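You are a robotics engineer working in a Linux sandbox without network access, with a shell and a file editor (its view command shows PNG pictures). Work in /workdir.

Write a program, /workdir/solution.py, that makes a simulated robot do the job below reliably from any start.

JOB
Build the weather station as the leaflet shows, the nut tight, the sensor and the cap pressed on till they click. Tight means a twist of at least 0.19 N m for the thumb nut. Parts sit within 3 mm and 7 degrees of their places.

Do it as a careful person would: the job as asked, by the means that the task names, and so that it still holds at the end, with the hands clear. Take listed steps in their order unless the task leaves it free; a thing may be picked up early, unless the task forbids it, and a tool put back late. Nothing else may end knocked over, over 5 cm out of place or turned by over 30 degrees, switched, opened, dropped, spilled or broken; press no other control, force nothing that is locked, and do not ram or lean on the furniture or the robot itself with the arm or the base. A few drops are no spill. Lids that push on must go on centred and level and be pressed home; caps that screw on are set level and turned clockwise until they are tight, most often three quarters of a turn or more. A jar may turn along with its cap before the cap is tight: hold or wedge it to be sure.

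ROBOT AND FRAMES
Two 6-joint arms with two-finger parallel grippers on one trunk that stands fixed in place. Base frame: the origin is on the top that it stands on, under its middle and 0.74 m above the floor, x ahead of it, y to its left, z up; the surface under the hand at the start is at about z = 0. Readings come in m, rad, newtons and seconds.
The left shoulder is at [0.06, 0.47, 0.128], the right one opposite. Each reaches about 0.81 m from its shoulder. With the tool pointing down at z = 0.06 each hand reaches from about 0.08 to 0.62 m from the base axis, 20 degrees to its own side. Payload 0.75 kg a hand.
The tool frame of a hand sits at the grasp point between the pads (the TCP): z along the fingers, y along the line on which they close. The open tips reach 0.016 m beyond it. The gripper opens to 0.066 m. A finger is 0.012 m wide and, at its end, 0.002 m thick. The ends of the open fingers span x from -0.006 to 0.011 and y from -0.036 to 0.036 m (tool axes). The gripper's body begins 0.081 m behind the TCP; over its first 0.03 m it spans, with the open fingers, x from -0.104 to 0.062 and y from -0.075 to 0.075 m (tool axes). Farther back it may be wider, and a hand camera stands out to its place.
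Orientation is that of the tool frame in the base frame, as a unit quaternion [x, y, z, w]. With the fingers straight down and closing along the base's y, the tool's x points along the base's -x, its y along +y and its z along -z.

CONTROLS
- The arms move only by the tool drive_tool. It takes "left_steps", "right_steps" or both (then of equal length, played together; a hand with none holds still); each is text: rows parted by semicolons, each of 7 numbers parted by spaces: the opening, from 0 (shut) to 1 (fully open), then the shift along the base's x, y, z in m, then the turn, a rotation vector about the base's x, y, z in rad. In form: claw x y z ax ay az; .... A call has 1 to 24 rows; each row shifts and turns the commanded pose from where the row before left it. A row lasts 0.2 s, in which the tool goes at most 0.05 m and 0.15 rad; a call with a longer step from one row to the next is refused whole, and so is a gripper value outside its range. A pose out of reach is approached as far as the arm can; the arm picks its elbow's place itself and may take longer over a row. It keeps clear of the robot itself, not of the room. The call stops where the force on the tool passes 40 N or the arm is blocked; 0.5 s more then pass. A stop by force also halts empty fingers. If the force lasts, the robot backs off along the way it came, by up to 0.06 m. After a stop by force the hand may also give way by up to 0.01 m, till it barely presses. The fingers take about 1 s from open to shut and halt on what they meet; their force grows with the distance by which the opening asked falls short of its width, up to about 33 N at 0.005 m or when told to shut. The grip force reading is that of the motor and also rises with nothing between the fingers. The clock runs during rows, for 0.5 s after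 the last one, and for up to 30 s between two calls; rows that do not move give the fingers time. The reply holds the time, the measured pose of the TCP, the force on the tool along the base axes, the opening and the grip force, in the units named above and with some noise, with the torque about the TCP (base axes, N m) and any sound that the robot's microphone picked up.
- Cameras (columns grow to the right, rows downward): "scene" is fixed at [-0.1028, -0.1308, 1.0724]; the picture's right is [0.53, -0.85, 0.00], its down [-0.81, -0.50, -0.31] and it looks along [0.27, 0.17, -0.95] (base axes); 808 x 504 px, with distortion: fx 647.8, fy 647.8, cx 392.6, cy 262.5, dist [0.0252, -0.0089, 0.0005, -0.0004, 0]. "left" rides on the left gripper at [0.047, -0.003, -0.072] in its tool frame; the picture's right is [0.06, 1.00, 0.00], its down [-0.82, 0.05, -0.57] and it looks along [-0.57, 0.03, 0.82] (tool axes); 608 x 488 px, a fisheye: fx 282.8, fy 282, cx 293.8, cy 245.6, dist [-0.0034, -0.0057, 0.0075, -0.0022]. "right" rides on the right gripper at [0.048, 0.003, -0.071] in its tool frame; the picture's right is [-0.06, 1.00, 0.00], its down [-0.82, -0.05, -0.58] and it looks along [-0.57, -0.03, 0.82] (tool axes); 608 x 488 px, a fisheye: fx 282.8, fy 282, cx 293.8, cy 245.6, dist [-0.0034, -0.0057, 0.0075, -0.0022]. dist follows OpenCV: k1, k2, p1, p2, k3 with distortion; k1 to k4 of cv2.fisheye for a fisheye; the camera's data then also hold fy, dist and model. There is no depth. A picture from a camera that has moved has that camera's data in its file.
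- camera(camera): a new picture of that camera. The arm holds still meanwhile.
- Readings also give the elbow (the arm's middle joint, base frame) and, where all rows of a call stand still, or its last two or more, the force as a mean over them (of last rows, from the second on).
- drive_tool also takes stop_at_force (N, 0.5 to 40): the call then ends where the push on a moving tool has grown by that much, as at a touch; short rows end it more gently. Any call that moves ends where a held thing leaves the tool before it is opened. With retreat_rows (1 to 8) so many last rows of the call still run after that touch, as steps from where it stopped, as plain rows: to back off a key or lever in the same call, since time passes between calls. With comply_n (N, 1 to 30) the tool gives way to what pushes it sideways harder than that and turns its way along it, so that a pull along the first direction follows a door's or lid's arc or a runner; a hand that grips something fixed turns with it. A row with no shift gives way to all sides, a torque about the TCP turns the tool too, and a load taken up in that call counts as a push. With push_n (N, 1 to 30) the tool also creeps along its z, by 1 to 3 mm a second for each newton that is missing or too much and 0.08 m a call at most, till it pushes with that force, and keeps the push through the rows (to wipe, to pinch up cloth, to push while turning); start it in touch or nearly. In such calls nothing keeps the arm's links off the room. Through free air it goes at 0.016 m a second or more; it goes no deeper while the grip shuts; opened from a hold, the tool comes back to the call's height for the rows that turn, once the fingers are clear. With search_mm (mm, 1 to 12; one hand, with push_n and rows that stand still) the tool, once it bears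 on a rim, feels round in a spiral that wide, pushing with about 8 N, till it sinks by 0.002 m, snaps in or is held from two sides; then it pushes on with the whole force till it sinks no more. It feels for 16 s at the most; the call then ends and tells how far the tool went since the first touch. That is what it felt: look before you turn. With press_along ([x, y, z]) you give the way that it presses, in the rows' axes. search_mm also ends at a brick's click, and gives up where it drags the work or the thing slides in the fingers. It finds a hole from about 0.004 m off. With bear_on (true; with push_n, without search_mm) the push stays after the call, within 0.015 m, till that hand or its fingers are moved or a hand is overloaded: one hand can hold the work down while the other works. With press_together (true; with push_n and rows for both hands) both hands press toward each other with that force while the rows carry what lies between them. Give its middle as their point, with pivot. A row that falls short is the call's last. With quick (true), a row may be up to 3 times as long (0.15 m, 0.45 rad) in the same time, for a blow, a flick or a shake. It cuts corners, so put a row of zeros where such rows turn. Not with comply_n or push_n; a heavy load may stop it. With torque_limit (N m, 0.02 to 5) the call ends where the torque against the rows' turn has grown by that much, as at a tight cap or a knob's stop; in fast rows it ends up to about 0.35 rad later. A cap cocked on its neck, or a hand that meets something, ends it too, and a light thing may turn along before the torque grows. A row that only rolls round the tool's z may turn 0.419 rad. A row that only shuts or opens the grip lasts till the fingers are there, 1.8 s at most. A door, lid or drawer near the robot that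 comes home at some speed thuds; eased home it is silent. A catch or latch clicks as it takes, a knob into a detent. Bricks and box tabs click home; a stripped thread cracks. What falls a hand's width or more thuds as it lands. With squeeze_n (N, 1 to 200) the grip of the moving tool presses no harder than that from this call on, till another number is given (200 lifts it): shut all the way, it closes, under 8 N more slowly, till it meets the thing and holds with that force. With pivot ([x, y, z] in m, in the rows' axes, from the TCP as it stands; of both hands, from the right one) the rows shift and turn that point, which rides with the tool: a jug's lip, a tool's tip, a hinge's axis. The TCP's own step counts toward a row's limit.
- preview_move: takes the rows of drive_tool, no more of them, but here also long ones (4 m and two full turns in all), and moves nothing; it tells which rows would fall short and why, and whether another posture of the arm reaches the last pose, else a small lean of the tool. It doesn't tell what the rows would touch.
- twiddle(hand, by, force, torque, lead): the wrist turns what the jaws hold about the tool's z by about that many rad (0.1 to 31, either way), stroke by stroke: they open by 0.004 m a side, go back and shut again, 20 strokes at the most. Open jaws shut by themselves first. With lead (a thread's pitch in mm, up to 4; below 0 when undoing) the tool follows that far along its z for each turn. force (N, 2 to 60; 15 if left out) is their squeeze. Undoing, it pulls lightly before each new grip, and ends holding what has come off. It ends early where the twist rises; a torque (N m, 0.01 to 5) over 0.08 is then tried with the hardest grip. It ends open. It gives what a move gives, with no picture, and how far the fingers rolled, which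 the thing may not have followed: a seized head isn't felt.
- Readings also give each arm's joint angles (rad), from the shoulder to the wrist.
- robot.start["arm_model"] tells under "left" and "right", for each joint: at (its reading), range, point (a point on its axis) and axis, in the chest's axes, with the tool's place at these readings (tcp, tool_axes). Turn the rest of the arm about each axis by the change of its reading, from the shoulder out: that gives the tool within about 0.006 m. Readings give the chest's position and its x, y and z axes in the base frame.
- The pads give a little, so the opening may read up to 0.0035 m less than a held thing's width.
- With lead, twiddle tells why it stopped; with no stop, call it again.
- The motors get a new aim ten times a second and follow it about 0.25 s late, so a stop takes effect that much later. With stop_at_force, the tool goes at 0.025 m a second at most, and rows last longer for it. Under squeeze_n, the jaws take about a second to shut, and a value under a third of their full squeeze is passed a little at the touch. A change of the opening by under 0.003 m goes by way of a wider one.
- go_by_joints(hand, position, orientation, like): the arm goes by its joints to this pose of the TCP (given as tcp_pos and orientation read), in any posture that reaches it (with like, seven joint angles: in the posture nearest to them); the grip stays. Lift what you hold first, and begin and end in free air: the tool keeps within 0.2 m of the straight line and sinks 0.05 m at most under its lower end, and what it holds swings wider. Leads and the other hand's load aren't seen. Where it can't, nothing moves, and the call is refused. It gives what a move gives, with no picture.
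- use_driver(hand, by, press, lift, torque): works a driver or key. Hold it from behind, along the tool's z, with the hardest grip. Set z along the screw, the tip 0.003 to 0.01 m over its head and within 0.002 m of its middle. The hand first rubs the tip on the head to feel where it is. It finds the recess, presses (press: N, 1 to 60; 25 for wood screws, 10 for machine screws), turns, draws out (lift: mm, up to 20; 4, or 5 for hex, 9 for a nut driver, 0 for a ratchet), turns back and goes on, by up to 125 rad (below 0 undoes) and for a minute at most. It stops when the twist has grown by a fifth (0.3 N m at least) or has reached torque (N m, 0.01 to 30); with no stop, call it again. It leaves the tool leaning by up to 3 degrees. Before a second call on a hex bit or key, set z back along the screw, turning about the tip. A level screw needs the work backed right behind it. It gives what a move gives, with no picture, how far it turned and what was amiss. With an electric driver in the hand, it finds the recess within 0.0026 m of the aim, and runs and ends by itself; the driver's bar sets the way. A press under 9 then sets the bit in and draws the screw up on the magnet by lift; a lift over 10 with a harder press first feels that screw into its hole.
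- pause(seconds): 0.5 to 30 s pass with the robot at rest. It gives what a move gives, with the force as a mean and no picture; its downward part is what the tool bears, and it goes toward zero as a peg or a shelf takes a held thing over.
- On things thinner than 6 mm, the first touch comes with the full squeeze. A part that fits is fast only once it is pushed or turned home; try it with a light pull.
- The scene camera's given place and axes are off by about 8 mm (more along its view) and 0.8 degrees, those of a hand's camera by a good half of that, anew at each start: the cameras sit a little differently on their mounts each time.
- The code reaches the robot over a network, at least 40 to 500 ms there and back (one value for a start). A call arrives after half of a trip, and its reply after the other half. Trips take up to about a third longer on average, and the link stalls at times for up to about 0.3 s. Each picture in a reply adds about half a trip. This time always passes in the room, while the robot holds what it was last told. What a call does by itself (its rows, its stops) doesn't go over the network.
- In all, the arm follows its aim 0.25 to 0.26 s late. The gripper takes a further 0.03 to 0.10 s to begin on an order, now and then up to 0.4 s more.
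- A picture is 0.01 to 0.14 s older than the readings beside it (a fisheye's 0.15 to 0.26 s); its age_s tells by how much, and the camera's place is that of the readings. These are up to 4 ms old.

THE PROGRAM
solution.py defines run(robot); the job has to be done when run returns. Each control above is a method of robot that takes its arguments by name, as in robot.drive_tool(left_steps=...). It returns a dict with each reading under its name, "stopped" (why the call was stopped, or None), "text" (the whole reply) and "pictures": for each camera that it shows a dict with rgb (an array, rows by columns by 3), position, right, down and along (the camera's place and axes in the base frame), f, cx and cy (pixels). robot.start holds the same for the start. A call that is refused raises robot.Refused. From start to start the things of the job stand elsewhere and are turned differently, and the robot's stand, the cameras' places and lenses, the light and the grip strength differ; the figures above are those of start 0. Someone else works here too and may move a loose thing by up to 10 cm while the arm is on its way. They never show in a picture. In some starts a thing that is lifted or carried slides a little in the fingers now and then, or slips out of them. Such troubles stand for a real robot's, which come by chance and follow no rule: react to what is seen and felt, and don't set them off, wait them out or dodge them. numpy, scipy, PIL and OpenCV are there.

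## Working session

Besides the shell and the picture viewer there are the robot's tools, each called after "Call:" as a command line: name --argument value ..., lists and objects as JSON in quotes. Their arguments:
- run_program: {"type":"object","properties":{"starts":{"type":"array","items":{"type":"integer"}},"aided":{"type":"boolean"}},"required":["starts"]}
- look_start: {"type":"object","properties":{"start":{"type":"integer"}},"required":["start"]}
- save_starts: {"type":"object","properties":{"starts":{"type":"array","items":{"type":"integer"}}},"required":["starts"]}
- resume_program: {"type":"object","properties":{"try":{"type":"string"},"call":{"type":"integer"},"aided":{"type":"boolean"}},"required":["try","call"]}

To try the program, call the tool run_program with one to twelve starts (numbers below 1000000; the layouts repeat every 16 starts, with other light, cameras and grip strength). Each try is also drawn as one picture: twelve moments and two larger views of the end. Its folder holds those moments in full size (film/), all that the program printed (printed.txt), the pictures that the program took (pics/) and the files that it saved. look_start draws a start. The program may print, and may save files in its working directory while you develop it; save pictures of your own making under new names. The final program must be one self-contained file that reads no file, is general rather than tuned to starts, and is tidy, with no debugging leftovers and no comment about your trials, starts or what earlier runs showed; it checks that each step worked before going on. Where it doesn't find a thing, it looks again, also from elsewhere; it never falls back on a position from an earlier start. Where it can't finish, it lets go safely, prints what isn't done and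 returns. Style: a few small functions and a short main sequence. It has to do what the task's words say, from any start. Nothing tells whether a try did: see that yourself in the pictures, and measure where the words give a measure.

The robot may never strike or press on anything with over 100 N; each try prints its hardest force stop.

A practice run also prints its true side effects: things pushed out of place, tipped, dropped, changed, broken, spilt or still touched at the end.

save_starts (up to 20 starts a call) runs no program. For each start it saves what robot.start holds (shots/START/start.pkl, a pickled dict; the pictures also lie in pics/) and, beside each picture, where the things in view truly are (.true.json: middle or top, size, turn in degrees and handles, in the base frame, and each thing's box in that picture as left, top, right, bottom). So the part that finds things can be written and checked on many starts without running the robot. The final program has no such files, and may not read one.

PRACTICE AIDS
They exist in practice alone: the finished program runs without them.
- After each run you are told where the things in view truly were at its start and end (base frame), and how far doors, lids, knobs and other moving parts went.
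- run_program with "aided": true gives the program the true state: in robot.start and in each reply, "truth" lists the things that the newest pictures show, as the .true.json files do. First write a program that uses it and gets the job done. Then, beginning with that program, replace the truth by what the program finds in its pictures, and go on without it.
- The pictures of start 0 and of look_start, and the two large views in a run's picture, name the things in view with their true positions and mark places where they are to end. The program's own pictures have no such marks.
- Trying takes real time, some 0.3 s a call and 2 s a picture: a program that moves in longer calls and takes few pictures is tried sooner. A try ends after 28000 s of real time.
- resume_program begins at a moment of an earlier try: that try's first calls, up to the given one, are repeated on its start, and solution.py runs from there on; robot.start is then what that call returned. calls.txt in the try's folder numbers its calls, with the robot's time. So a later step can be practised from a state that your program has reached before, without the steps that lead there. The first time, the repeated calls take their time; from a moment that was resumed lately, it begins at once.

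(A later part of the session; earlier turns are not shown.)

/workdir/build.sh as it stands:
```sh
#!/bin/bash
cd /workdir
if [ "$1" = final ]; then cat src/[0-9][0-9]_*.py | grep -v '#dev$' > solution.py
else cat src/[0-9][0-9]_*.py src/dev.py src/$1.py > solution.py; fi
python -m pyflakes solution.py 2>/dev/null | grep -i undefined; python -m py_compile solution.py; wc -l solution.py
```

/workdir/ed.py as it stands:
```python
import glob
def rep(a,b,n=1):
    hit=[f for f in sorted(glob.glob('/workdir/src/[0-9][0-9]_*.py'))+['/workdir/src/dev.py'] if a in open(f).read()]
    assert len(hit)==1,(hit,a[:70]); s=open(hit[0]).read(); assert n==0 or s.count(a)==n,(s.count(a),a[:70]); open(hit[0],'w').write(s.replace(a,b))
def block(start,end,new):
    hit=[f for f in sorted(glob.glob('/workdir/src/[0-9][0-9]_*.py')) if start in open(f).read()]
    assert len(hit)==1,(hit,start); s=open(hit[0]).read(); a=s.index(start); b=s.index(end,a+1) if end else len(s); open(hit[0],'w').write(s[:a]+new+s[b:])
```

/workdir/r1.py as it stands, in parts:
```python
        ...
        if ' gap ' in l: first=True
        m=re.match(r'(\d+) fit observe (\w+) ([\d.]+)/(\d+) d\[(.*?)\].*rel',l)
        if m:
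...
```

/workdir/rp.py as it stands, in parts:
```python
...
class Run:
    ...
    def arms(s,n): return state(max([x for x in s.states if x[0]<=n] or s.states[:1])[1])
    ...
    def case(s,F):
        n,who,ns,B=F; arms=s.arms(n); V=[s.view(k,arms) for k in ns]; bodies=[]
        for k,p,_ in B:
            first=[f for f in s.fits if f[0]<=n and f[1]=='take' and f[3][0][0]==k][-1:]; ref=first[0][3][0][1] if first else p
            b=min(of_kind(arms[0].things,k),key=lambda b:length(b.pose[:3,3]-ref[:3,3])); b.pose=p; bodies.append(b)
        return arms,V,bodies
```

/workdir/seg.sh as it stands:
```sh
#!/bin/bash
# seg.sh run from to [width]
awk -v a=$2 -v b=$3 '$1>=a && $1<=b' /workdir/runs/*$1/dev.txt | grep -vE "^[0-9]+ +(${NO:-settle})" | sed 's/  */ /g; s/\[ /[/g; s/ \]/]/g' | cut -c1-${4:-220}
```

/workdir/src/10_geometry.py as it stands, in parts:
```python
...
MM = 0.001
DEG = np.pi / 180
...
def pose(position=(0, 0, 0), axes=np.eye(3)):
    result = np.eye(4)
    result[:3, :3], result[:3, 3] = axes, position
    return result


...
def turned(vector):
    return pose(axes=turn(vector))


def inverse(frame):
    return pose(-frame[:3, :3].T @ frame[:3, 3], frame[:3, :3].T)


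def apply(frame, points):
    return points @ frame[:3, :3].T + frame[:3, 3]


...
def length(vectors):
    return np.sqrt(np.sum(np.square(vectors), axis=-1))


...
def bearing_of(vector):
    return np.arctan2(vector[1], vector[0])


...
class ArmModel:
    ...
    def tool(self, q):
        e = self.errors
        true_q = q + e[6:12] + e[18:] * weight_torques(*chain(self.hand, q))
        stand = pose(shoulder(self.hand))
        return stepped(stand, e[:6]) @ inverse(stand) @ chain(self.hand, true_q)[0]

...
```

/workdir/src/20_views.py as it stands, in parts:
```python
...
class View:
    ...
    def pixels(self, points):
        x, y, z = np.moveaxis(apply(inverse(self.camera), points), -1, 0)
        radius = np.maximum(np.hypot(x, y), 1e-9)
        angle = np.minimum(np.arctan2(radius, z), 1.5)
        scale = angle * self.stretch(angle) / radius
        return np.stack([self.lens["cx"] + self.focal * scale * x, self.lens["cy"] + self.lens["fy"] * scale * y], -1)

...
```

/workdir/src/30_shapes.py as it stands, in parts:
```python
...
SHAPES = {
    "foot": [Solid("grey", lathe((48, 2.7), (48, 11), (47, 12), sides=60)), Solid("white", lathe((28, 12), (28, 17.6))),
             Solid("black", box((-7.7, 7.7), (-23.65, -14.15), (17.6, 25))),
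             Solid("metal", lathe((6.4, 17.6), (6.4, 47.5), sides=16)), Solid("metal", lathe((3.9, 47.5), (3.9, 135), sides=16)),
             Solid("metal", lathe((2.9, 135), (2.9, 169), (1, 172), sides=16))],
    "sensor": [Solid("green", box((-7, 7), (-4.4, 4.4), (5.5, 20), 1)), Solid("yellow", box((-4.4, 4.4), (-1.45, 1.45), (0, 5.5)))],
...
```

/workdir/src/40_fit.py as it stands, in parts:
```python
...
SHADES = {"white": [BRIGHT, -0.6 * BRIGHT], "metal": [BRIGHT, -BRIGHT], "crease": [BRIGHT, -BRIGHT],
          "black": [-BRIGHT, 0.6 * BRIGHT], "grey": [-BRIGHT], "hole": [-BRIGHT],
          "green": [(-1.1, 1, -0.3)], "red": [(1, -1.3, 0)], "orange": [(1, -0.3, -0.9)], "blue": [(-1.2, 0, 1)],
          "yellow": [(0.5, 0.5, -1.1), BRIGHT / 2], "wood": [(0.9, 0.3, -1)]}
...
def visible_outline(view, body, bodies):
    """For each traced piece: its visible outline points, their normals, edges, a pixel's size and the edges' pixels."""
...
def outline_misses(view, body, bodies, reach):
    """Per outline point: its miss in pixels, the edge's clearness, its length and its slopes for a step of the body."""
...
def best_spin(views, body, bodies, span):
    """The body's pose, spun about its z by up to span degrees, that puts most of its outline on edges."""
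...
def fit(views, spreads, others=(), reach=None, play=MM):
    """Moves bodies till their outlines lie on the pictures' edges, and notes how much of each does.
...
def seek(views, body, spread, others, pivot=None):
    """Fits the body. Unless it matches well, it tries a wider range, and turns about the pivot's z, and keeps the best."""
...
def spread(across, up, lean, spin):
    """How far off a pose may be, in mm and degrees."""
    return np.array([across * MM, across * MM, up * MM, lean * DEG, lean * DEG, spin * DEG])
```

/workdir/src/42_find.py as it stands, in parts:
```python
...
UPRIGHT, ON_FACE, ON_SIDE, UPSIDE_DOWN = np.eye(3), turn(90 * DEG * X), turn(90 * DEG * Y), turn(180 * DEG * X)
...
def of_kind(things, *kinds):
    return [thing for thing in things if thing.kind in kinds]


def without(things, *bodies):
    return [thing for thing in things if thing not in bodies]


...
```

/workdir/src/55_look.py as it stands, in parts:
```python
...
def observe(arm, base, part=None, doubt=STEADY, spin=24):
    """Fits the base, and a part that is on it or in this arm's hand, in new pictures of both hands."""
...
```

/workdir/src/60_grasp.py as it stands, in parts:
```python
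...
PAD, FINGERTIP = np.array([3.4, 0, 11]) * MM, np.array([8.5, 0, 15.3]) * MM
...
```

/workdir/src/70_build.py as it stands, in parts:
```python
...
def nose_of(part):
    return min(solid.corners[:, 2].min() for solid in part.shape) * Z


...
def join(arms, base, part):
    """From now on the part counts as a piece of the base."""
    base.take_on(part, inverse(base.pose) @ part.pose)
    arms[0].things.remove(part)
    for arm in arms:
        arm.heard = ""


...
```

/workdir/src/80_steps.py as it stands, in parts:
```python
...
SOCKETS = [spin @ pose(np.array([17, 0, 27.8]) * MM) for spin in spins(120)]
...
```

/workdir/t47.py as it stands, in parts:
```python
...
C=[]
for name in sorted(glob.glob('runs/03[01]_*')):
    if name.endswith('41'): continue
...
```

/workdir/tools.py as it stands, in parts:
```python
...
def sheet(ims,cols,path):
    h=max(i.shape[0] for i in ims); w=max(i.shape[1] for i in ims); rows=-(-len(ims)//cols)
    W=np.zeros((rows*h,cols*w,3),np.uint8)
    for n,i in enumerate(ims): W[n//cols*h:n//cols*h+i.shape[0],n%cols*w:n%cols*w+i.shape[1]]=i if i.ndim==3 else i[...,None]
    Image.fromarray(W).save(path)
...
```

```bash
cd /workdir && ./seg.sh 031_start47 596 722 250 | sed 's/rotor [0-9./]* d\[[^]]*\]//; s/fit observe //' | cut -c1-120
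```

```text
604 gap 3.90 4.20
604 watch 1.83 False
608 watch 1.58 True
610 cup 0.64/341 d[-1.4 -3.8 0.8 1.4 -2.2 -4.5]  rel [20.8 1.6 59.9] [1.7 -2.2] -4
610 cup 0.72/341 d[0.1 0. 0.3 -0.5 4. -0.5]  rel [20.8 1.9 60.3] [2. 1.8] -5
613 cup 0.71/354 d[-1.1 -0.1 -0.3 -0.5 -0.8 1.2]  rel [19. -0.1 49.1] [-0.1 -0.9] 1
613 cup 0.67/363 d[-0.2 -0.1 0. -0. 0.8 0.1]  rel [19. -0.4 49.1] [-0. -0.2] 1
616 dip 9.60 [0.03 0.49 15.57] [-4.3 -7. 2.1]
617 dip 9.60 [0. 0.55 15.44] [6.6 8.8 3.7]
618 dip 9.60 [-0.04 0.57 15.36] [6.4 8.8 3.4]
620 cup 0.68/374 d[0.5 0.1 0.3 0.7 1.7 -0.3]  rel [18.2 1.5 42.1] [1.7 1.] 0
620 cup 0.70/373 d[-0.7 -0.2 0.1 -0.3 2.7 0.7]  rel [17.9 0.2 42.4] [1.7 3.5] -1
623 cup 0.65/384 d[-0.4 -0.1 -0.2 -0. -1.8 0.4]  rel [18.9 -0. 46.2] [0.1 -1.7] 1
623 cup 0.65/382 d[-0.2 -0.1 -0. 0. -0.1 0.2]  rel [18.8 -0.1 46.2] [0.3 -1.7] 1
625 dip 9.59 [0. 0.47 15.82] [-2.5 -3.6 2.2]
626 dip 9.59 [0.05 0.45 15.67] [3.5 7. 3.]
627 dip 9.59 [0.06 0.51 15.6] [-4.1 -6.2 3.4]
629 cup 0.64/365 d[0.7 0.2 0.3 0.1 1.8 -0.6]  rel [17.9 0.3 42.1] [1. 1.2] -1
629 cup 0.68/368 d[-0.3 -0.1 0. 0. 0.3 0.3]  rel [17.7 -0.1 42.2] [1.1 1.3] -2
632 cup 0.59/326 d[-0.5 -0.2 -0.4 -0.4 -1.6 0.5]  rel [19.3 1.3 44.3] [-0.7 -1.3] 1
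632 cup 0.60/324 d[-0.5 -0.1 -0.1 -0. -0.5 0.5]  rel [19.3 1. 44.3] [-0.7 -1.8] 1
634 dip 9.44 [0.39 0.53 15.76] [7.4 7.8 4.7]
635 dip 9.44 [0.26 0.64 15.74] [-5.5 -7.8 1.]
636 dip 9.44 [0.19 0.56 15.68] [5.9 9.8 4.5]
638 cup 0.57/369 d[0.2 0.1 0.3 0.3 1.5 -0.3]  rel [18.1 -0. 42.] [1.2 0.9] 0
638 cup 0.58/368 d[-0.4 -0.1 0.1 0.2 0.1 0.4]  rel [18. -0.4 42.2] [1.5 0.8] -1
641 cup 0.59/326 d[-0.1 -0.1 -0.4 -0.5 -1.6 0.1]  rel [18.9 0.5 44.8] [-1.1 -1.3] 1
641 cup 0.59/322 d[-0.3 -0.1 -0.1 0. -0.6 0.3]  rel [18.8 0.2 44.8] [-1.3 -1.7] 0
645 dip 9.39 [0.34 0.19 15.85] [-5.2 -7.7 2.7]
646 dip 9.39 [0.04 0.39 15.85] [4.5 7.7 3.6]
647 dip 9.39 [0.04 0.39 15.75] [5.1 7. 2.7]
649 cup 0.53/326 d[-0.3 -0.1 0.1 0.1 0.8 0.3]  rel [18.6 -0.6 41.8] [1.2 0.1] -1
649 cup 0.52/332 d[-0.6 -0.2 0. 0.2 -0.4 0.6]  rel [18.6 -0.8 41.8] [1.4 -0.6] 1
652 cup 0.51/327 d[-0.5 -0.1 -0. -0.4 1. 0.4]  rel [18.5 -0.5 43.1] [-0.2 1.2] 2
652 cup 0.49/345 d[-0.8 -0.2 0.1 -0.4 2.2 0.8]  rel [18.4 -1.1 43.3] [-0.3 3.3] 3
656 dip 9.05 [-0.25 0.47 15.13] [3.9 7.4 2.3]
657 dip 9.05 [-0.16 0.45 14.93] [2.6 3.6 2.1]
658 dip 9.05 [-0.07 0.44 14.83] [3.8 5.6 2.5]
660 cup 0.57/360 d[0.3 0.7 -0. -0. -1.4 0.6]  rel [17.6 -0.8 41.4] [-0. -1.7] -3
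660 cup 0.60/355 d[-0.4 -0. -0.1 -0. -1. 0.6]  rel [17.3 -1.1 41.3] [-0.5 -2.8] -2
663 cup 0.51/359 d[0.5 0.9 -0.3 0.5 -5.3 0.3]  rel [19.5 1.6 46.9] [-0.5 -5.1] 2
663 cup 0.51/359 d[-2.5 -0.8 0. 1.2 -4.4 2.8]  rel [19.5 -0.8 46.9] [0.2 -9.5] 4
670 dip 8.52 [-0.45 0.78 16.75] [5.4 7.3 4.5]
671 dip 8.52 [-0.33 0.85 16.55] [1. 2.1 5.6]
672 dip 8.52 [-0.31 0.87 16.51] [1.5 1.9 5.6]
674 cup 0.54/381 d[-2.2 -1.8 1.3 2.3 0.8 0.4]  rel [19.1 -3.1 44.1] [3.7 -1.3] -1
674 cup 0.54/382 d[-0.5 -0.1 0.1 0.1 0.4 0.6]  rel [18.9 -4. 44.2] [3.6 -1.4] -1
677 cup 0.51/382 d[-0. -0. -0.1 -0.1 -0.2 0.1]  rel [18.3 -2.5 44.8] [-0.8 -0.5] 1
677 cup 0.52/382 d[-0.3 -0.1 0. 0.2 -0.4 0.3]  rel [18.3 -2.5 44.7] [-0.6 -1.] 1
680 dip 9.60 [-0.61 0.33 18.33] [8.4 11.2 5.3]
681 dip 9.60 [-0.48 0.48 18.27] [-5.2 -5.3 5.3]
682 dip 9.60 [-0.35 0.61 18.13] [-2.6 -4.4 5.5]
684 cup 0.51/379 d[-0.8 -0.2 0.4 0.4 0.3 1.]  rel [18.2 -2.3 44.6] [1.9 -0.8] -2
684 cup 0.53/375 d[-0.6 -0.1 0.1 0.2 -0.4 0.7]  rel [18.2 -2.5 44.7] [2. -1.6] -1
687 cup 0.50/372 d[-1.4 -0.4 0.1 0.2 -0.2 2.]  rel [17.9 -2.8 45.5] [-0.1 -0.8] 3
687 cup 0.47/370 d[-0.8 -0.2 0.2 0.4 -0.6 1.2]  rel [17.9 -3.5 45.7] [0.2 -1.4] 4
696 dip 9.60 [0.74 1.8 19.06] [-3.3 -5.4 8.]
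697 dip 9.60 [0.32 2.64 18.88] [2.1 3.1 7.9]
698 dip 9.60 [0.38 2.95 18.83] [9.9 12.4 6.6]
700 cup 0.45/398 d[-0.6 -0.1 0.2 0.6 -0.5 1.2]  rel [19.4 1.3 45.4] [2.2 -1.6] -2
700 cup 0.54/397 d[-1.9 -0.3 0.5 0.7 0.8 3.4]  rel [19.1 -0.6 46.] [3.2 -0.7] 1
703 cup 0.53/398 d[-0.2 0. 0.1 -1.6 2. 0.4]  rel [22.4 5. 42.8] [-0.8 2.9] 2
703 cup 0.53/409 d[-0.3 -0. 0.2 -0.2 1.9 0.5]  rel [22.5 5.3 43.2] [0. 5.9] 3
710 dip 9.60 [-0.29 0.77 7.81] [0.5 0.1 -1.3]
711 dip 3.80 [-0.01 0.92 4.5] [-6.5 -7.4 0.6]
712 dip -2.00 [-1.03 1.64 3.79] [7.2 8.5 2.1]
713 dip -2.00 [-1. 1.69 3.52] [1.2 0.8 3.3]
714 dip -2.00 [-0.77 1.62 3.42] [1.5 1.6 3.]
716 cup 0.61/329 d[1.1 0.5 -0. 1.1 -1.9 -1.]  rel [17.6 0.7 30.] [1.2 -3.2] -4
716 cup 0.61/330 d[0. 0. -0.2 0.6 -2.2 -0.1]  rel [17.6 0.7 29.9] [0.6 -5.7] -5
722 
722 
722 fit sits cup 0.17/363 d[-0.8 -0.2 -1.5 0.2 -1.1 -0.1]  rel [17. -0.9 26.2] [-0.2 -1.1] 0
722 seated cup [-0.02 -0.92 -1.55] 1.11
722 TROUBLE the cup does not sit in its place ['succeeds', 'mount_cup', 'put_on']
```

```bash
cd /workdir && cat > r6.py <<'E'
"""replay observe: r6.py run n n n"""
from rp import *
R=Run(sys.argv[1]); C=[]
for n in map(int,sys.argv[2:]):
    F=[F for F in R.fits if F[0]==n and len(F[3])==2][0]; arms,V,(b,base)=R.case(F); arm=[a for a in arms if a.hand==V[1].model.hand][0]
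    arm.look=lambda:V[1]; arm.other.look=lambda:V[0]; arm.held=b; arm.tool=V[1].tool; c0=V[0].camera
    try: observe(arm,base,b,spread(2.5,2.5,5,5))
    except Trouble as e: print(e)
    rel=inverse(base.pose)@b.pose; print(n,'%.2f %.2f'%(b.match,base.match),apply(rel,nose_of(b))/MM,rel[:2,2]/DEG,round(bearing_of(rel[:,0])/DEG),(V[0].camera-c0)[:3,3]/MM)
    for v in V:
        O=[[v.pixels(o[1]) for o in visible_outline(v,x,arms[0].things)] for x in (b,base)]; c=v.pixels(apply(b.pose,nose_of(b)/2+8*MM*X)); k=2.6
        im=cv2.warpAffine(v.rgb,np.array([[-k,0,200+k*c[0]],[0,-k,200+k*c[1]]]),(400,400),flags=cv2.INTER_CUBIC); im=(255*(im/255.)**.7).astype(np.uint8)
        for o,col in zip(O,[(255,0,255),(0,255,255)]):
            for p in (c-np.vstack(o+[np.zeros((0,2))]))*k+200: cv2.circle(im,tuple(int(round(a)) for a in p),1,col,-1)
        C.append(im)
sheet(C,4,'v/a.png')
E
export OMP_NUM_THREADS=1; python r6.py 031_start47 613 620 629 716
```

```text
613 0.90 0.87 [19.39  4.55 27.59] [-0.12  0.95] -5 [ 0.25 -3.06  0.35]
620 0.84 0.73 [17.38  4.29 21.21] [2.81 3.14] -8 [-0.24 -2.6   0.3 ]
629 0.86 0.74 [17.63  5.42 21.21] [2.03 0.12] -10 [-0.24 -2.8   0.16]
716 0.60 0.85 [17.04  0.96  8.9 ] [ 2.05 -1.14] -4 [-0.52 -2.72 -0.96]
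```

View /workdir/v/a.png

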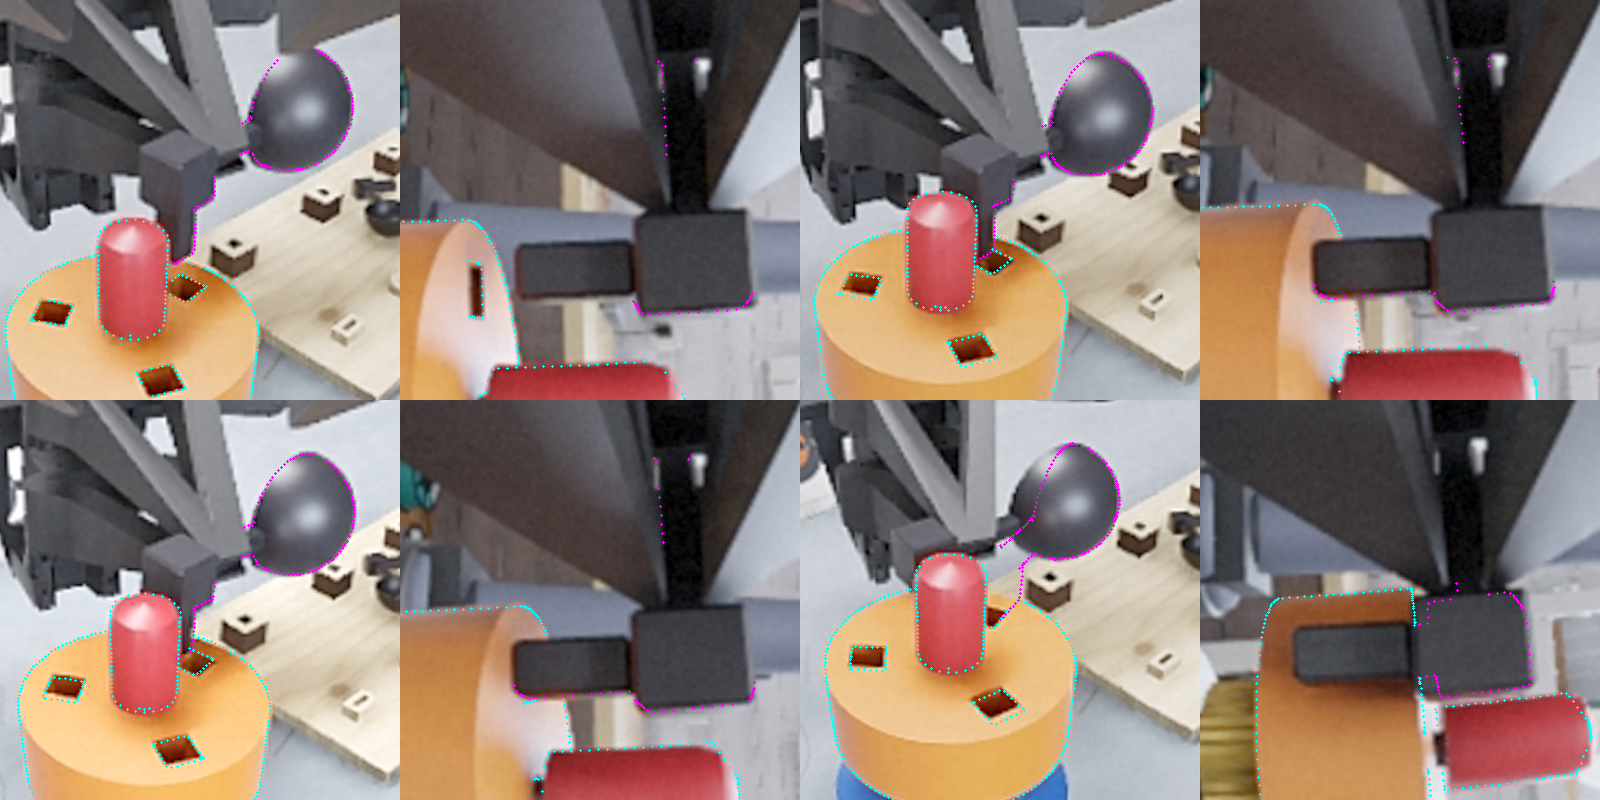

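```bash
cd /workdir && cat > r7.py <<'E'
from rp import *
import st
mode=int(sys.argv[1])
if mode>0:
    for k in('post','stand'):
        for s in SHAPES[k]: s.colour='table'
if mode>1:
    for s in SHAPES['cup']: s.colour='glossy'
    SHADES['glossy']=SHADES['black']
M=[]
for name in sorted(glob.glob('runs/03[01]_*')):
    if name.endswith('41'): continue
    R=Run(name[5:]); FF=[F for F in R.fits if F[1] in('take','sits') or (len(F[3])==2 and F[3][0][0]=='cup')]
    for A,F,B in zip(FF,FF[1:],FF[2:]):
        if F[1]!='observe' or not(A[1]=='take' or B[1]=='sits') or (name.endswith('47') and F[0]>700): continue
        arms,V,(b,base)=R.case(F); th=arms[0].things; arm=[a for a in arms if a.hand==V[1].model.hand][0]
        if mode>1:
            for t in (b,base):
                for s in t.shape: s.colour=s.colour.replace('black','glossy')
        if mode>0:
            for t in of_kind(th,'post','stand'): t.shape=SHAPES[t.kind]
        arm.look=lambda:V[1]; arm.other.look=lambda:V[0]; arm.held=b; arm.tool=V[1].tool
        try: observe(arm,base,b,spread(2.5,2.5,5,5))
        except Trouble as e: print(e)
        m=b.match; seen=b.seen; best=b.pose; cams=[v.camera for v in V]; T=V[-1].tool@pose(PAD,ON_FACE); W=[0]
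        rel=min((inverse(base.pose@s)@best for s in SOCKETS),key=lambda r:length(r[:2,3])); e=(apply(rel,nose_of(b)*.6)-nose_of(b)*.6)/MM
        for a in (-14,14):
            b.pose=T@turned(a*DEG*Z)@inverse(T)@best
            for v,c in zip(V,cams): v.camera=c
            fit(V,{b:spread(2.5,2.5,5,5)},without(th,b))
            if length(apply(b.pose,nose_of(b))-apply(best,nose_of(b)))>1.5*MM: W.append(b.match)
        M.append((B[1]=='sits',m,seen,max(W),*e))
M=np.array(M)
for k in (0,1):
    m=M[M[:,0]==k]; print(mode,k,'match',np.percentile(m[:,1],[0,10,50]),'seen',np.percentile(m[:,2],[0,50]),'wrong',(m[:,3]>0).sum(),np.sort(m[:,3])[-6:],'margin',np.sort(m[:,1]-m[:,3])[:5],*([m[:,4:].mean(0),m[:,4:].std(0)] if k else []))
E
export OMP_NUM_THREADS=1; (python r7.py 1 > /tmp/a1.txt 2>&1 & python r7.py 2 > /tmp/a2.txt 2>&1; wait); cat /tmp/a1.txt /tmp/a2.txt
```

```text
1 0 match [0.67 0.74 0.82] seen [226.5  485.69] wrong 11 [0.6  0.61 0.61 0.61 0.69 0.79] margin [-0.01  0.15  0.17  0.18  0.2 ]
1 1 match [0.69 0.76 0.83] seen [146.25 324.36] wrong 39 [0.79 0.8  0.81 0.84 0.86 0.88] margin [-0.07 -0.04 -0.02  0.03  0.04] [ 0.13 -0.76  0.67] [0.95 2.33 0.8 ]
2 0 match [0.64 0.68 0.77] seen [307.76 628.  ] wrong 7 [0.54 0.56 0.59 0.59 0.64 0.66] margin [0.02 0.07 0.1  0.15 0.16]
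2 1 match [0.6  0.68 0.76] seen [160.34 403.95] wrong 37 [0.63 0.65 0.66 0.68 0.68 0.69] margin [-0.04 -0.    0.05  0.06  0.08] [ 0.16 -0.4   0.55] [0.95 2.44 0.84]
```

```bash
cd /workdir && sed -e "s/not(A\[1\]=='take' or B\[1\]=='sits')/not(B[1]=='sits')/; s/for a in (-14,14)/for a in ()/; s/^M=\[\]/M=[];C=[]/; s/^for k in (0,1):/sheet(C[:12],4,'v\/a.png')\nfor k in (1,):/" -e "s/^        M.append/        if length(e[:2])>1.3: print(name[-2:],F[0],'%.2f %.2f'%(m,base.match),e,step_between(F[3][1][1],base.pose)[5]\/DEG); C+=[draw(v,[b,base],without(th,b,base)) for v in V]\n        M.append/" r7.py > r8.py; export OMP_NUM_THREADS=1; python r8.py 2
```

```text
32 802 0.80 0.63 [-0.03 -2.96  0.55] -1.9694074132897892
32 959 0.75 0.76 [ 0.1  -1.37  0.28] 0.016140371794085402
36 699 0.87 0.78 [ 0.13 -1.46 -0.07] 0.2024497505238868
39 691 0.80 0.90 [ 0.18 -1.54  0.57] 0.02338576183071218
40 716 0.60 0.75 [ 1.22  5.12 -0.04] -0.09880525497456423
40 782 0.64 0.78 [2.9  4.51 4.86] -0.15648177928750234
42 716 0.85 0.63 [ -4.66 -12.59   0.56] 26.9826797822872
42 792 0.76 0.67 [ 0.55 -3.87  1.19] 0.10969330016340083
46 655 0.68 0.77 [ 1.03 -1.46 -0.14] 7.283299190400898
2 1 match [0.6  0.68 0.76] seen [160.34 403.95] wrong 0 [0. 0. 0. 0. 0. 0.] margin [0.6  0.64 0.67 0.68 0.68] [ 0.16 -0.4   0.55] [0.95 2.44 0.84]
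```

View /workdir/v/a.png

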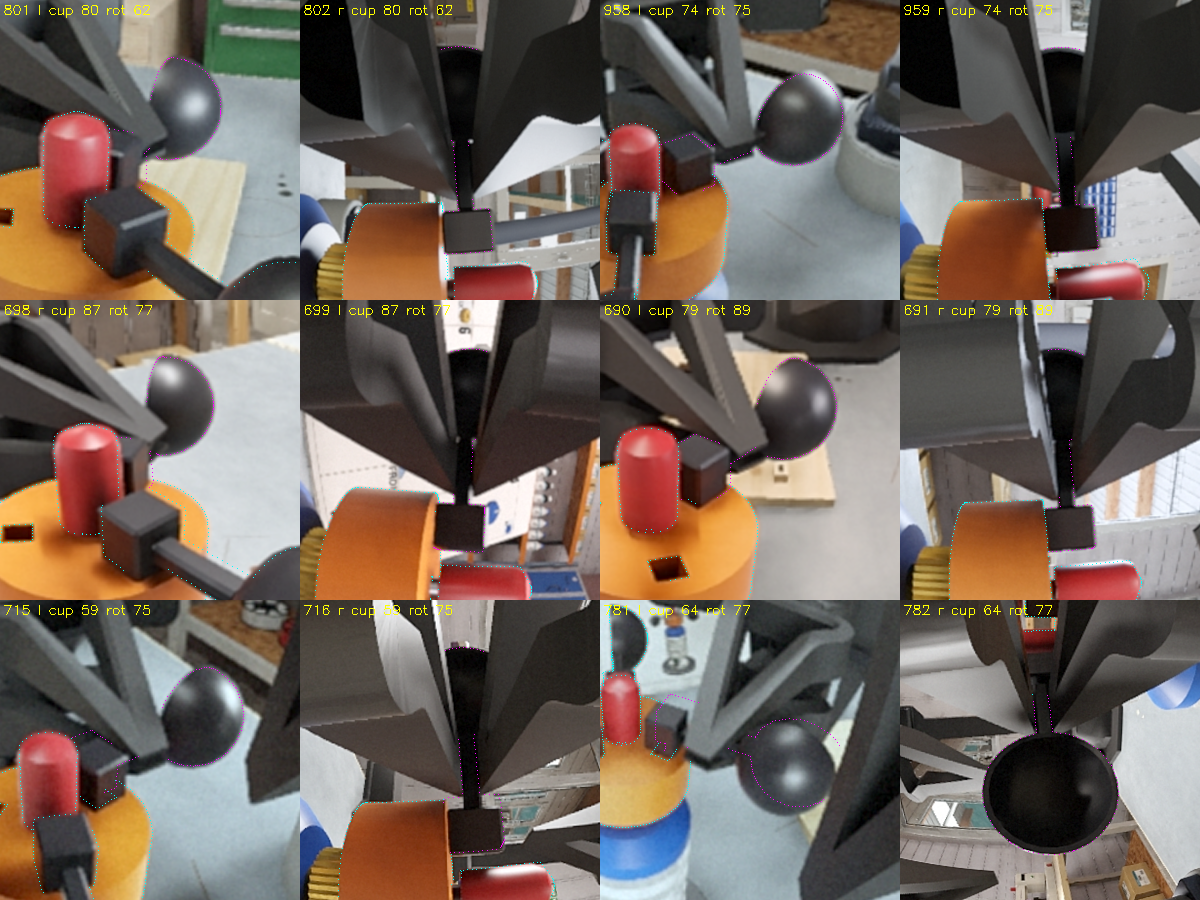

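```bash
cd /workdir && python - <<'E'
from ed import *
block('def seek(','def spread(','''def seek(views, body, spread, others, pivot=None):
    """Fits the body. Unless it matches well, it tries a wider range and turns about the pivot's z for a clearly better fit."""
    prior, cameras = body.pose, [view.camera for view in views]

    def fit_from(start):
        widening, angle = start
        body.pose = pivot @ turned(angle * DEG * Z) @ inverse(pivot) @ prior if angle else prior
        for view, camera in zip(views, cameras):
            view.camera = camera
        fit(views, {body: widening * spread}, others)
        return body.match - 0.1 * (start != (1, 0)) - 0.001 * abs(angle)

    scores = {}
    for start in [(1, 0), (3, 0)] + [(1, sign * angle) for angle in (8, 16, 26, 36) for sign in (1, -1) if pivot is not None]:
        scores[start] = fit_from(start)
        if scores[start] > 0.74:
            return
    fit_from(max(scores, key=scores.get))


''')
block('def best_spin(','def fit(','''def best_spin(views, body, bodies, span):
    """The body's pose, spun about its z by up to span degrees, that puts most of its outline on edges."""
    prior, scores = body.pose, {}
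    for angle in range(-span, span + 1, 3):
        body.pose = prior @ turned(angle * DEG * Z)
        miss, clear, size = map(np.concatenate, zip(*(outline_misses(view, body, bodies, 1.5 * MM)[:3] for view in views)))
        scores[angle] = size @ (clear / (1 + (miss / 2) ** 2) - 0.4) - 25 * abs(angle) / span
    return prior @ turned(max(scores, key=scores.get) * DEG * Z)


''')
E
./build.sh f; export OMP_NUM_THREADS=1; (sed 's/v\/a.png/v\/b.png/' r8.py > r8b.py; python r8b.py 1 > /tmp/a1.txt 2>&1 & python r8.py 2 > /tmp/a2.txt 2>&1; wait); cat /tmp/a1.txt /tmp/a2.txt
```

```text
1829 solution.py
32 802 0.85 0.63 [-0.04 -3.67  0.68] -1.9768465129920754
36 699 0.84 0.78 [ 0.21 -2.12 -0.19] 0.21339174434712221
39 691 0.86 0.89 [ 0.17 -1.98  0.76] 0.03826351295472023
39 748 0.89 0.77 [ 0.61 -1.78  0.32] 0.4547348689740617
40 716 0.75 0.80 [-0.19 -1.3   0.75] -0.0014530734982080428
40 782 0.80 0.78 [2.81 3.95 4.53] -0.1338456365163203
42 716 0.94 0.60 [-0.42 -6.05  0.51] -0.06901517353234632
42 792 0.84 0.68 [ 0.61 -4.16  1.24] 0.10832603140494446
44 807 0.82 0.77 [-0.06 -1.41  0.84] -0.024287251504289783
45 744 0.91 0.78 [ 0.64 -1.55 -0.91] 1.3724013730964693
46 655 0.77 0.77 [ 0.79 -2.36  0.56] 7.438663026212288
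1 1 match [0.69 0.76 0.83] seen [183.6  327.48] wrong 0 [0. 0. 0. 0. 0. 0.] margin [0.69 0.69 0.72 0.75 0.76] [ 0.19 -0.66  0.66] [0.56 1.56 0.8 ]
32 802 0.80 0.63 [-0.03 -2.96  0.55] -1.9694074132897892
32 959 0.75 0.76 [ 0.1  -1.37  0.28] 0.016140371794085402
36 699 0.87 0.78 [ 0.13 -1.46 -0.07] 0.2024497505238868
39 691 0.80 0.90 [ 0.18 -1.54  0.57] 0.02338576183071218
40 782 0.64 0.78 [2.9  4.51 4.86] -0.15648177928750234
42 716 0.89 0.61 [-0.42 -6.04  0.5 ] -0.06966619946613106
42 792 0.76 0.67 [ 0.55 -3.87  1.19] 0.10969330016340083
2 1 match [0.64 0.68 0.76] seen [197.18 399.66] wrong 0 [0. 0. 0. 0. 0. 0.] margin [0.64 0.65 0.65 0.67 0.68] [ 0.21 -0.33  0.56] [0.54 1.51 0.84]
```

View /workdir/v/a.png

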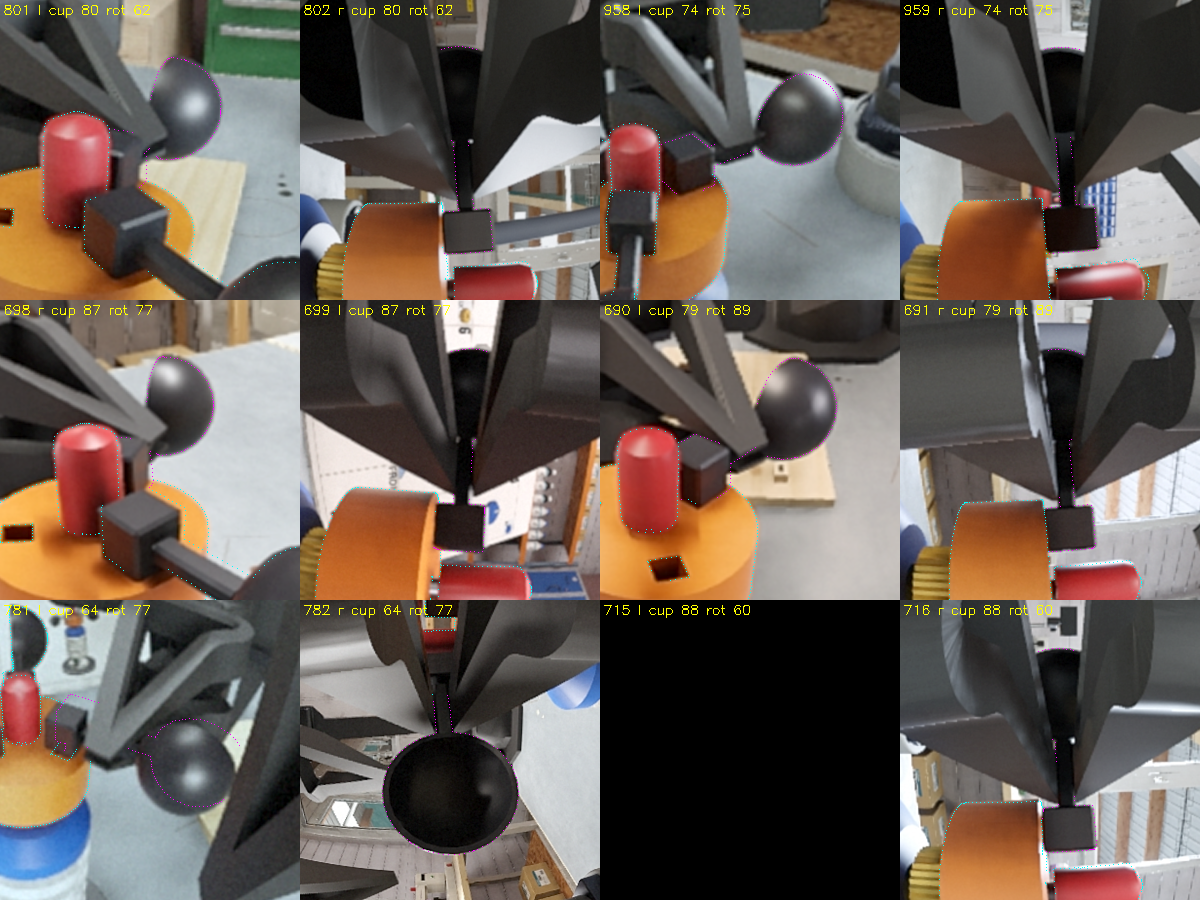

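```bash
cd /workdir && ./seg.sh 031_start40 764 789 250 | sed 's/fit observe //' | cut -c1-150; grep -H "out of reach" runs/03[01]*/dev.txt | grep -v "robot's body" | sed 's/runs.03._start//; s/.dev.txt//; s/TEXT drive_tool {}//; s/out of reach, approached as far as the arm can//; s/(1 is at the shoulder)//' | cut -c1-200; python - <<'E'
from rp import *
R=Run('031_start42')
for n in range(680,704):
    l=R.L[n]
    if 'left_steps' in l[2]: print(n,len(l[2]['left_steps'].split(';')),l[3]['left_joint angles'])
E
```

```text
765 watch 1.78 False
768 cup 0.63/398 d[0.4 1.1 0. 0.4 0.5 4.1] rotor 0.88/749 d[0.3 -0.5 0.7 -0.1 -0.6 -0.6] rel [-11.8 -16.1 65.5] [1.5 -0.8] -114
768 cup 0.67/382 d[0.1 -0.7 -0.4 -2.2 -2.1 0.2] rotor 0.90/751 d[0.2 -0.7 -0.2 0. -0.2 -0.] rel [-11.7 -16. 65.3] [-0.5 1.3] -114
771 cup 0.70/417 d[0.2 -2.4 -0.3 1.8 2.3 1.2] rotor 0.78/833 d[0.1 0.6 0.5 -0. 0.1 -0.2] rel [-8.6 -19.4 48.3] [2.1 -1.7] -118
771 cup 0.70/418 d[0. -0. 0. 0.2 0.2 -0.] rotor 0.79/837 d[-0.1 -0.1 0.1 -0.1 0.1 -0.] rel [-8.5 -19.3 48.2] [2.2 -1.9] -118
774 dip 9.60 [-0.16 0.5 13.33] [0.6 0.7 0.1]
775 dip 9.60 [-0.09 0.42 13.11] [-1.5 -1.8 0.8]
776 dip 9.60 [-0.28 0.17 13.02] [0.5 1.5 0.9]
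777 dip 3.80 [1.73 0.03 5.05] [-4.3 -3.6 -0.2]
778 dip -2.00 [-0.29 0.22 2.63] [-1.3 -2.7 3.4]
779 dip -2.00 [-0.13 0.15 2.32] [-1.7 -2.4 1.6]
780 dip -2.00 [0.34 0.07 2.34] [-2.6 -2.8 1.6]
782 cup 0.77/396 d[-1.8 1.1 -0.3 1.1 2.6 2.6] rotor 0.79/965 d[1.7 1.8 -1. 0.4 -0.1 -3.7] rel [-10.2 -18.1 31.2] [2.8 -1.] -114
782 cup 0.78/377 d[-0.4 0.1 -0.1 0. 0.3 0.6] rotor 0.80/966 d[0.1 0.3 -0.2 0.3 -0.2 -0.2] rel [-10.5 -18.1 31.4] [3.2 -0.5] -113
788 rotor 0.76/1235 d[-1.2 -1.6 -0. -0.2 0.1 1.]
788 rotor 0.77/1224 d[-0. -0.3 -0. -0.3 0. 0.1]
788 fit sits cup 0.82/475 d[1.2 -0.9 0.4 -0.8 -0.3 -2.6] rotor 0.77/1236 d[-0. -0.1 0.1 0. -0. -0.1] rel [-7.2 -15.4 28.2] [-0.4 0.8] -123
788 seated cup [-0.12 1.48 0.38] 0.89
39:389  right hand : row 17 (row 17: the arm can't take that pose from this posture; short by 0.021 m and 0.035 rad)
41:192  right hand : row 9 (row 9: joint 5 at its end ; short by 0.003 m and 0.035 rad)
42:686  left hand : row 11 (row 11: the arm can't take that pose from this posture; short by 0.022 m and 0.07 rad)
42:700  left hand : row 13 (row 13: the arm is stretched; short by 0.017 m and 0.035 rad)
42:701  left hand : row 7 (row 7: joint 1 at its end ; short by 0.036 m and 0.07 rad)
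686 24 [0.991, -1.058, 0.0, 1.972, -0.372, 1.047, 1.325]
687 14 [0.014, -0.649, 0.0, 2.108, 1.1, 1.84, -0.667]
697 21 [2.232, 0.112, 0.0, 2.042, 2.423, 0.501, -2.733]
700 24 [2.721, 0.394, 0.0, 0.271, 0.588, 0.579, -1.319]
701 24 [3.06, -0.318, 0.0, 1.038, -0.508, 0.307, -0.819]
```

```bash
cd /workdir && ./seg.sh 031_start42 676 722 250 | sed 's/fit observe //' | cut -c1-130 | grep -v "^7.. cup\|dip"; python - <<'E'
import glob,re,collections
S=collections.defaultdict(list)
for f in sorted(glob.glob('runs/03[01]_*/dev.txt')):
    k=None
    for l in open(f):
        w=l.split()
        if len(w)<3: continue
        if w[1]=='plan': k=w[2]; seen=set(); c=w[4]
        if k and w[1:4]==['fit','observe',k]: seen.add(w[0])
        if k and w[1:3]==['fit','sits']: S[k].append(f'{len(seen)//2}'+(f'({f[14:16]}:{w[0]})' if len(seen)>5 else '')); k=None
for k in S: print(k,' '.join(S[k]))
E
```

```text
684 stock board 0.95 [293. -198. -1.] foot 0.77 [221. 38. -1.] cup 0.86 [203. -311. 9.] cup 0.82 [102. -146. 8.]
684 watch 1.16 False
685 watch 0.25 False
686 TEXT drive_tool {} left hand out of reach, approached as far as the arm can: row 11 (row 11: the arm can't take that pose from
689 rotor 0.87/787 d[0.3 -0.2 -0.2 -0.4 0.3 0.1]
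689 rotor 0.88/786 d[-0.1 -0.1 -0. -0.2 0.2 0.]
689 plan cup right 1.67 90.00 [1.34 0.19 2.07 0.05 0.97 1.49] [0.83 0.57 1.63 1.6 1.58 2.53]
691 fit take cup 0.79/341 d[0.1 0.2 -0.1 -0.1 1.4 -0.6]
693 fit take cup 0.72/728 d[0.7 -0.1 0.9 1. 1.3 0.1]
696 gap 4.00 4.20
696 watch 1.61 False
699 watch 1.61 False
700 TEXT drive_tool {} left hand out of reach, approached as far as the arm can: row 13 (row 13: the arm is stretched; short by 0.
701 TEXT drive_tool {} left hand out of reach, approached as far as the arm can: row 7 (row 7: joint 1 at its end (1 is at the sho
722 rotor 0.85/445 d[-0.1 -0.2 0.7 -0.5 -0.6 0.4]
722 rotor 0.87/500 d[0.3 -0.2 -0.3 -0.6 -0.5 -0.7]
722 fit sits cup 0.85/249 d[-0.6 -0.2 0.3 0.5 -2.6 -0.4] rotor 0.84/524 d[0. -0. -0. -0.1 -0.1 -0.1] rel [-9.1 -15. 28.1] [-2.4 -0
722 seated cup [0.49 -0.37 0.28] 2.56
722 STEP cup 3
sensor 1 1 1 1 1 1 1 1 1 1 1 1 1 1 1
louvre 1 1 1 1 1 1 1 1 1 1 1 1 1 1 1 1 1 1 1 1 1 1 1 1 1 1 1 1 1 1 1 1 1 1 1 1 1 1 1 1 1 1 1 1 1 1 1 1 1 1 1 1 1 1 1 1 1 1 1 1
roof 1 1 1 1 1 1 1 1 1 1 1 1 1 1 1
nut 1 1 1 1 1 1 1 1 1 1 1 1 1 1 1
bearing 1 1 2 1 1 1 1 1 1 1 1 1 1 1 1
hub 1 1 1 1 1 1 1 1 1 1 1 1 1 1 1
cap 1 2 1 1 1 1 1 1 1 1 1 1 1 1 1
cup 1 1 1 1 1 1 2 1 2 1 1 1 1 1 1 1 1 1 1 1 1 1 1 1 1 1 1 1 1 1 3(43:709) 1 1 1 1 1 1 1 1 1 9(47:722) 1 1 1 1
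```

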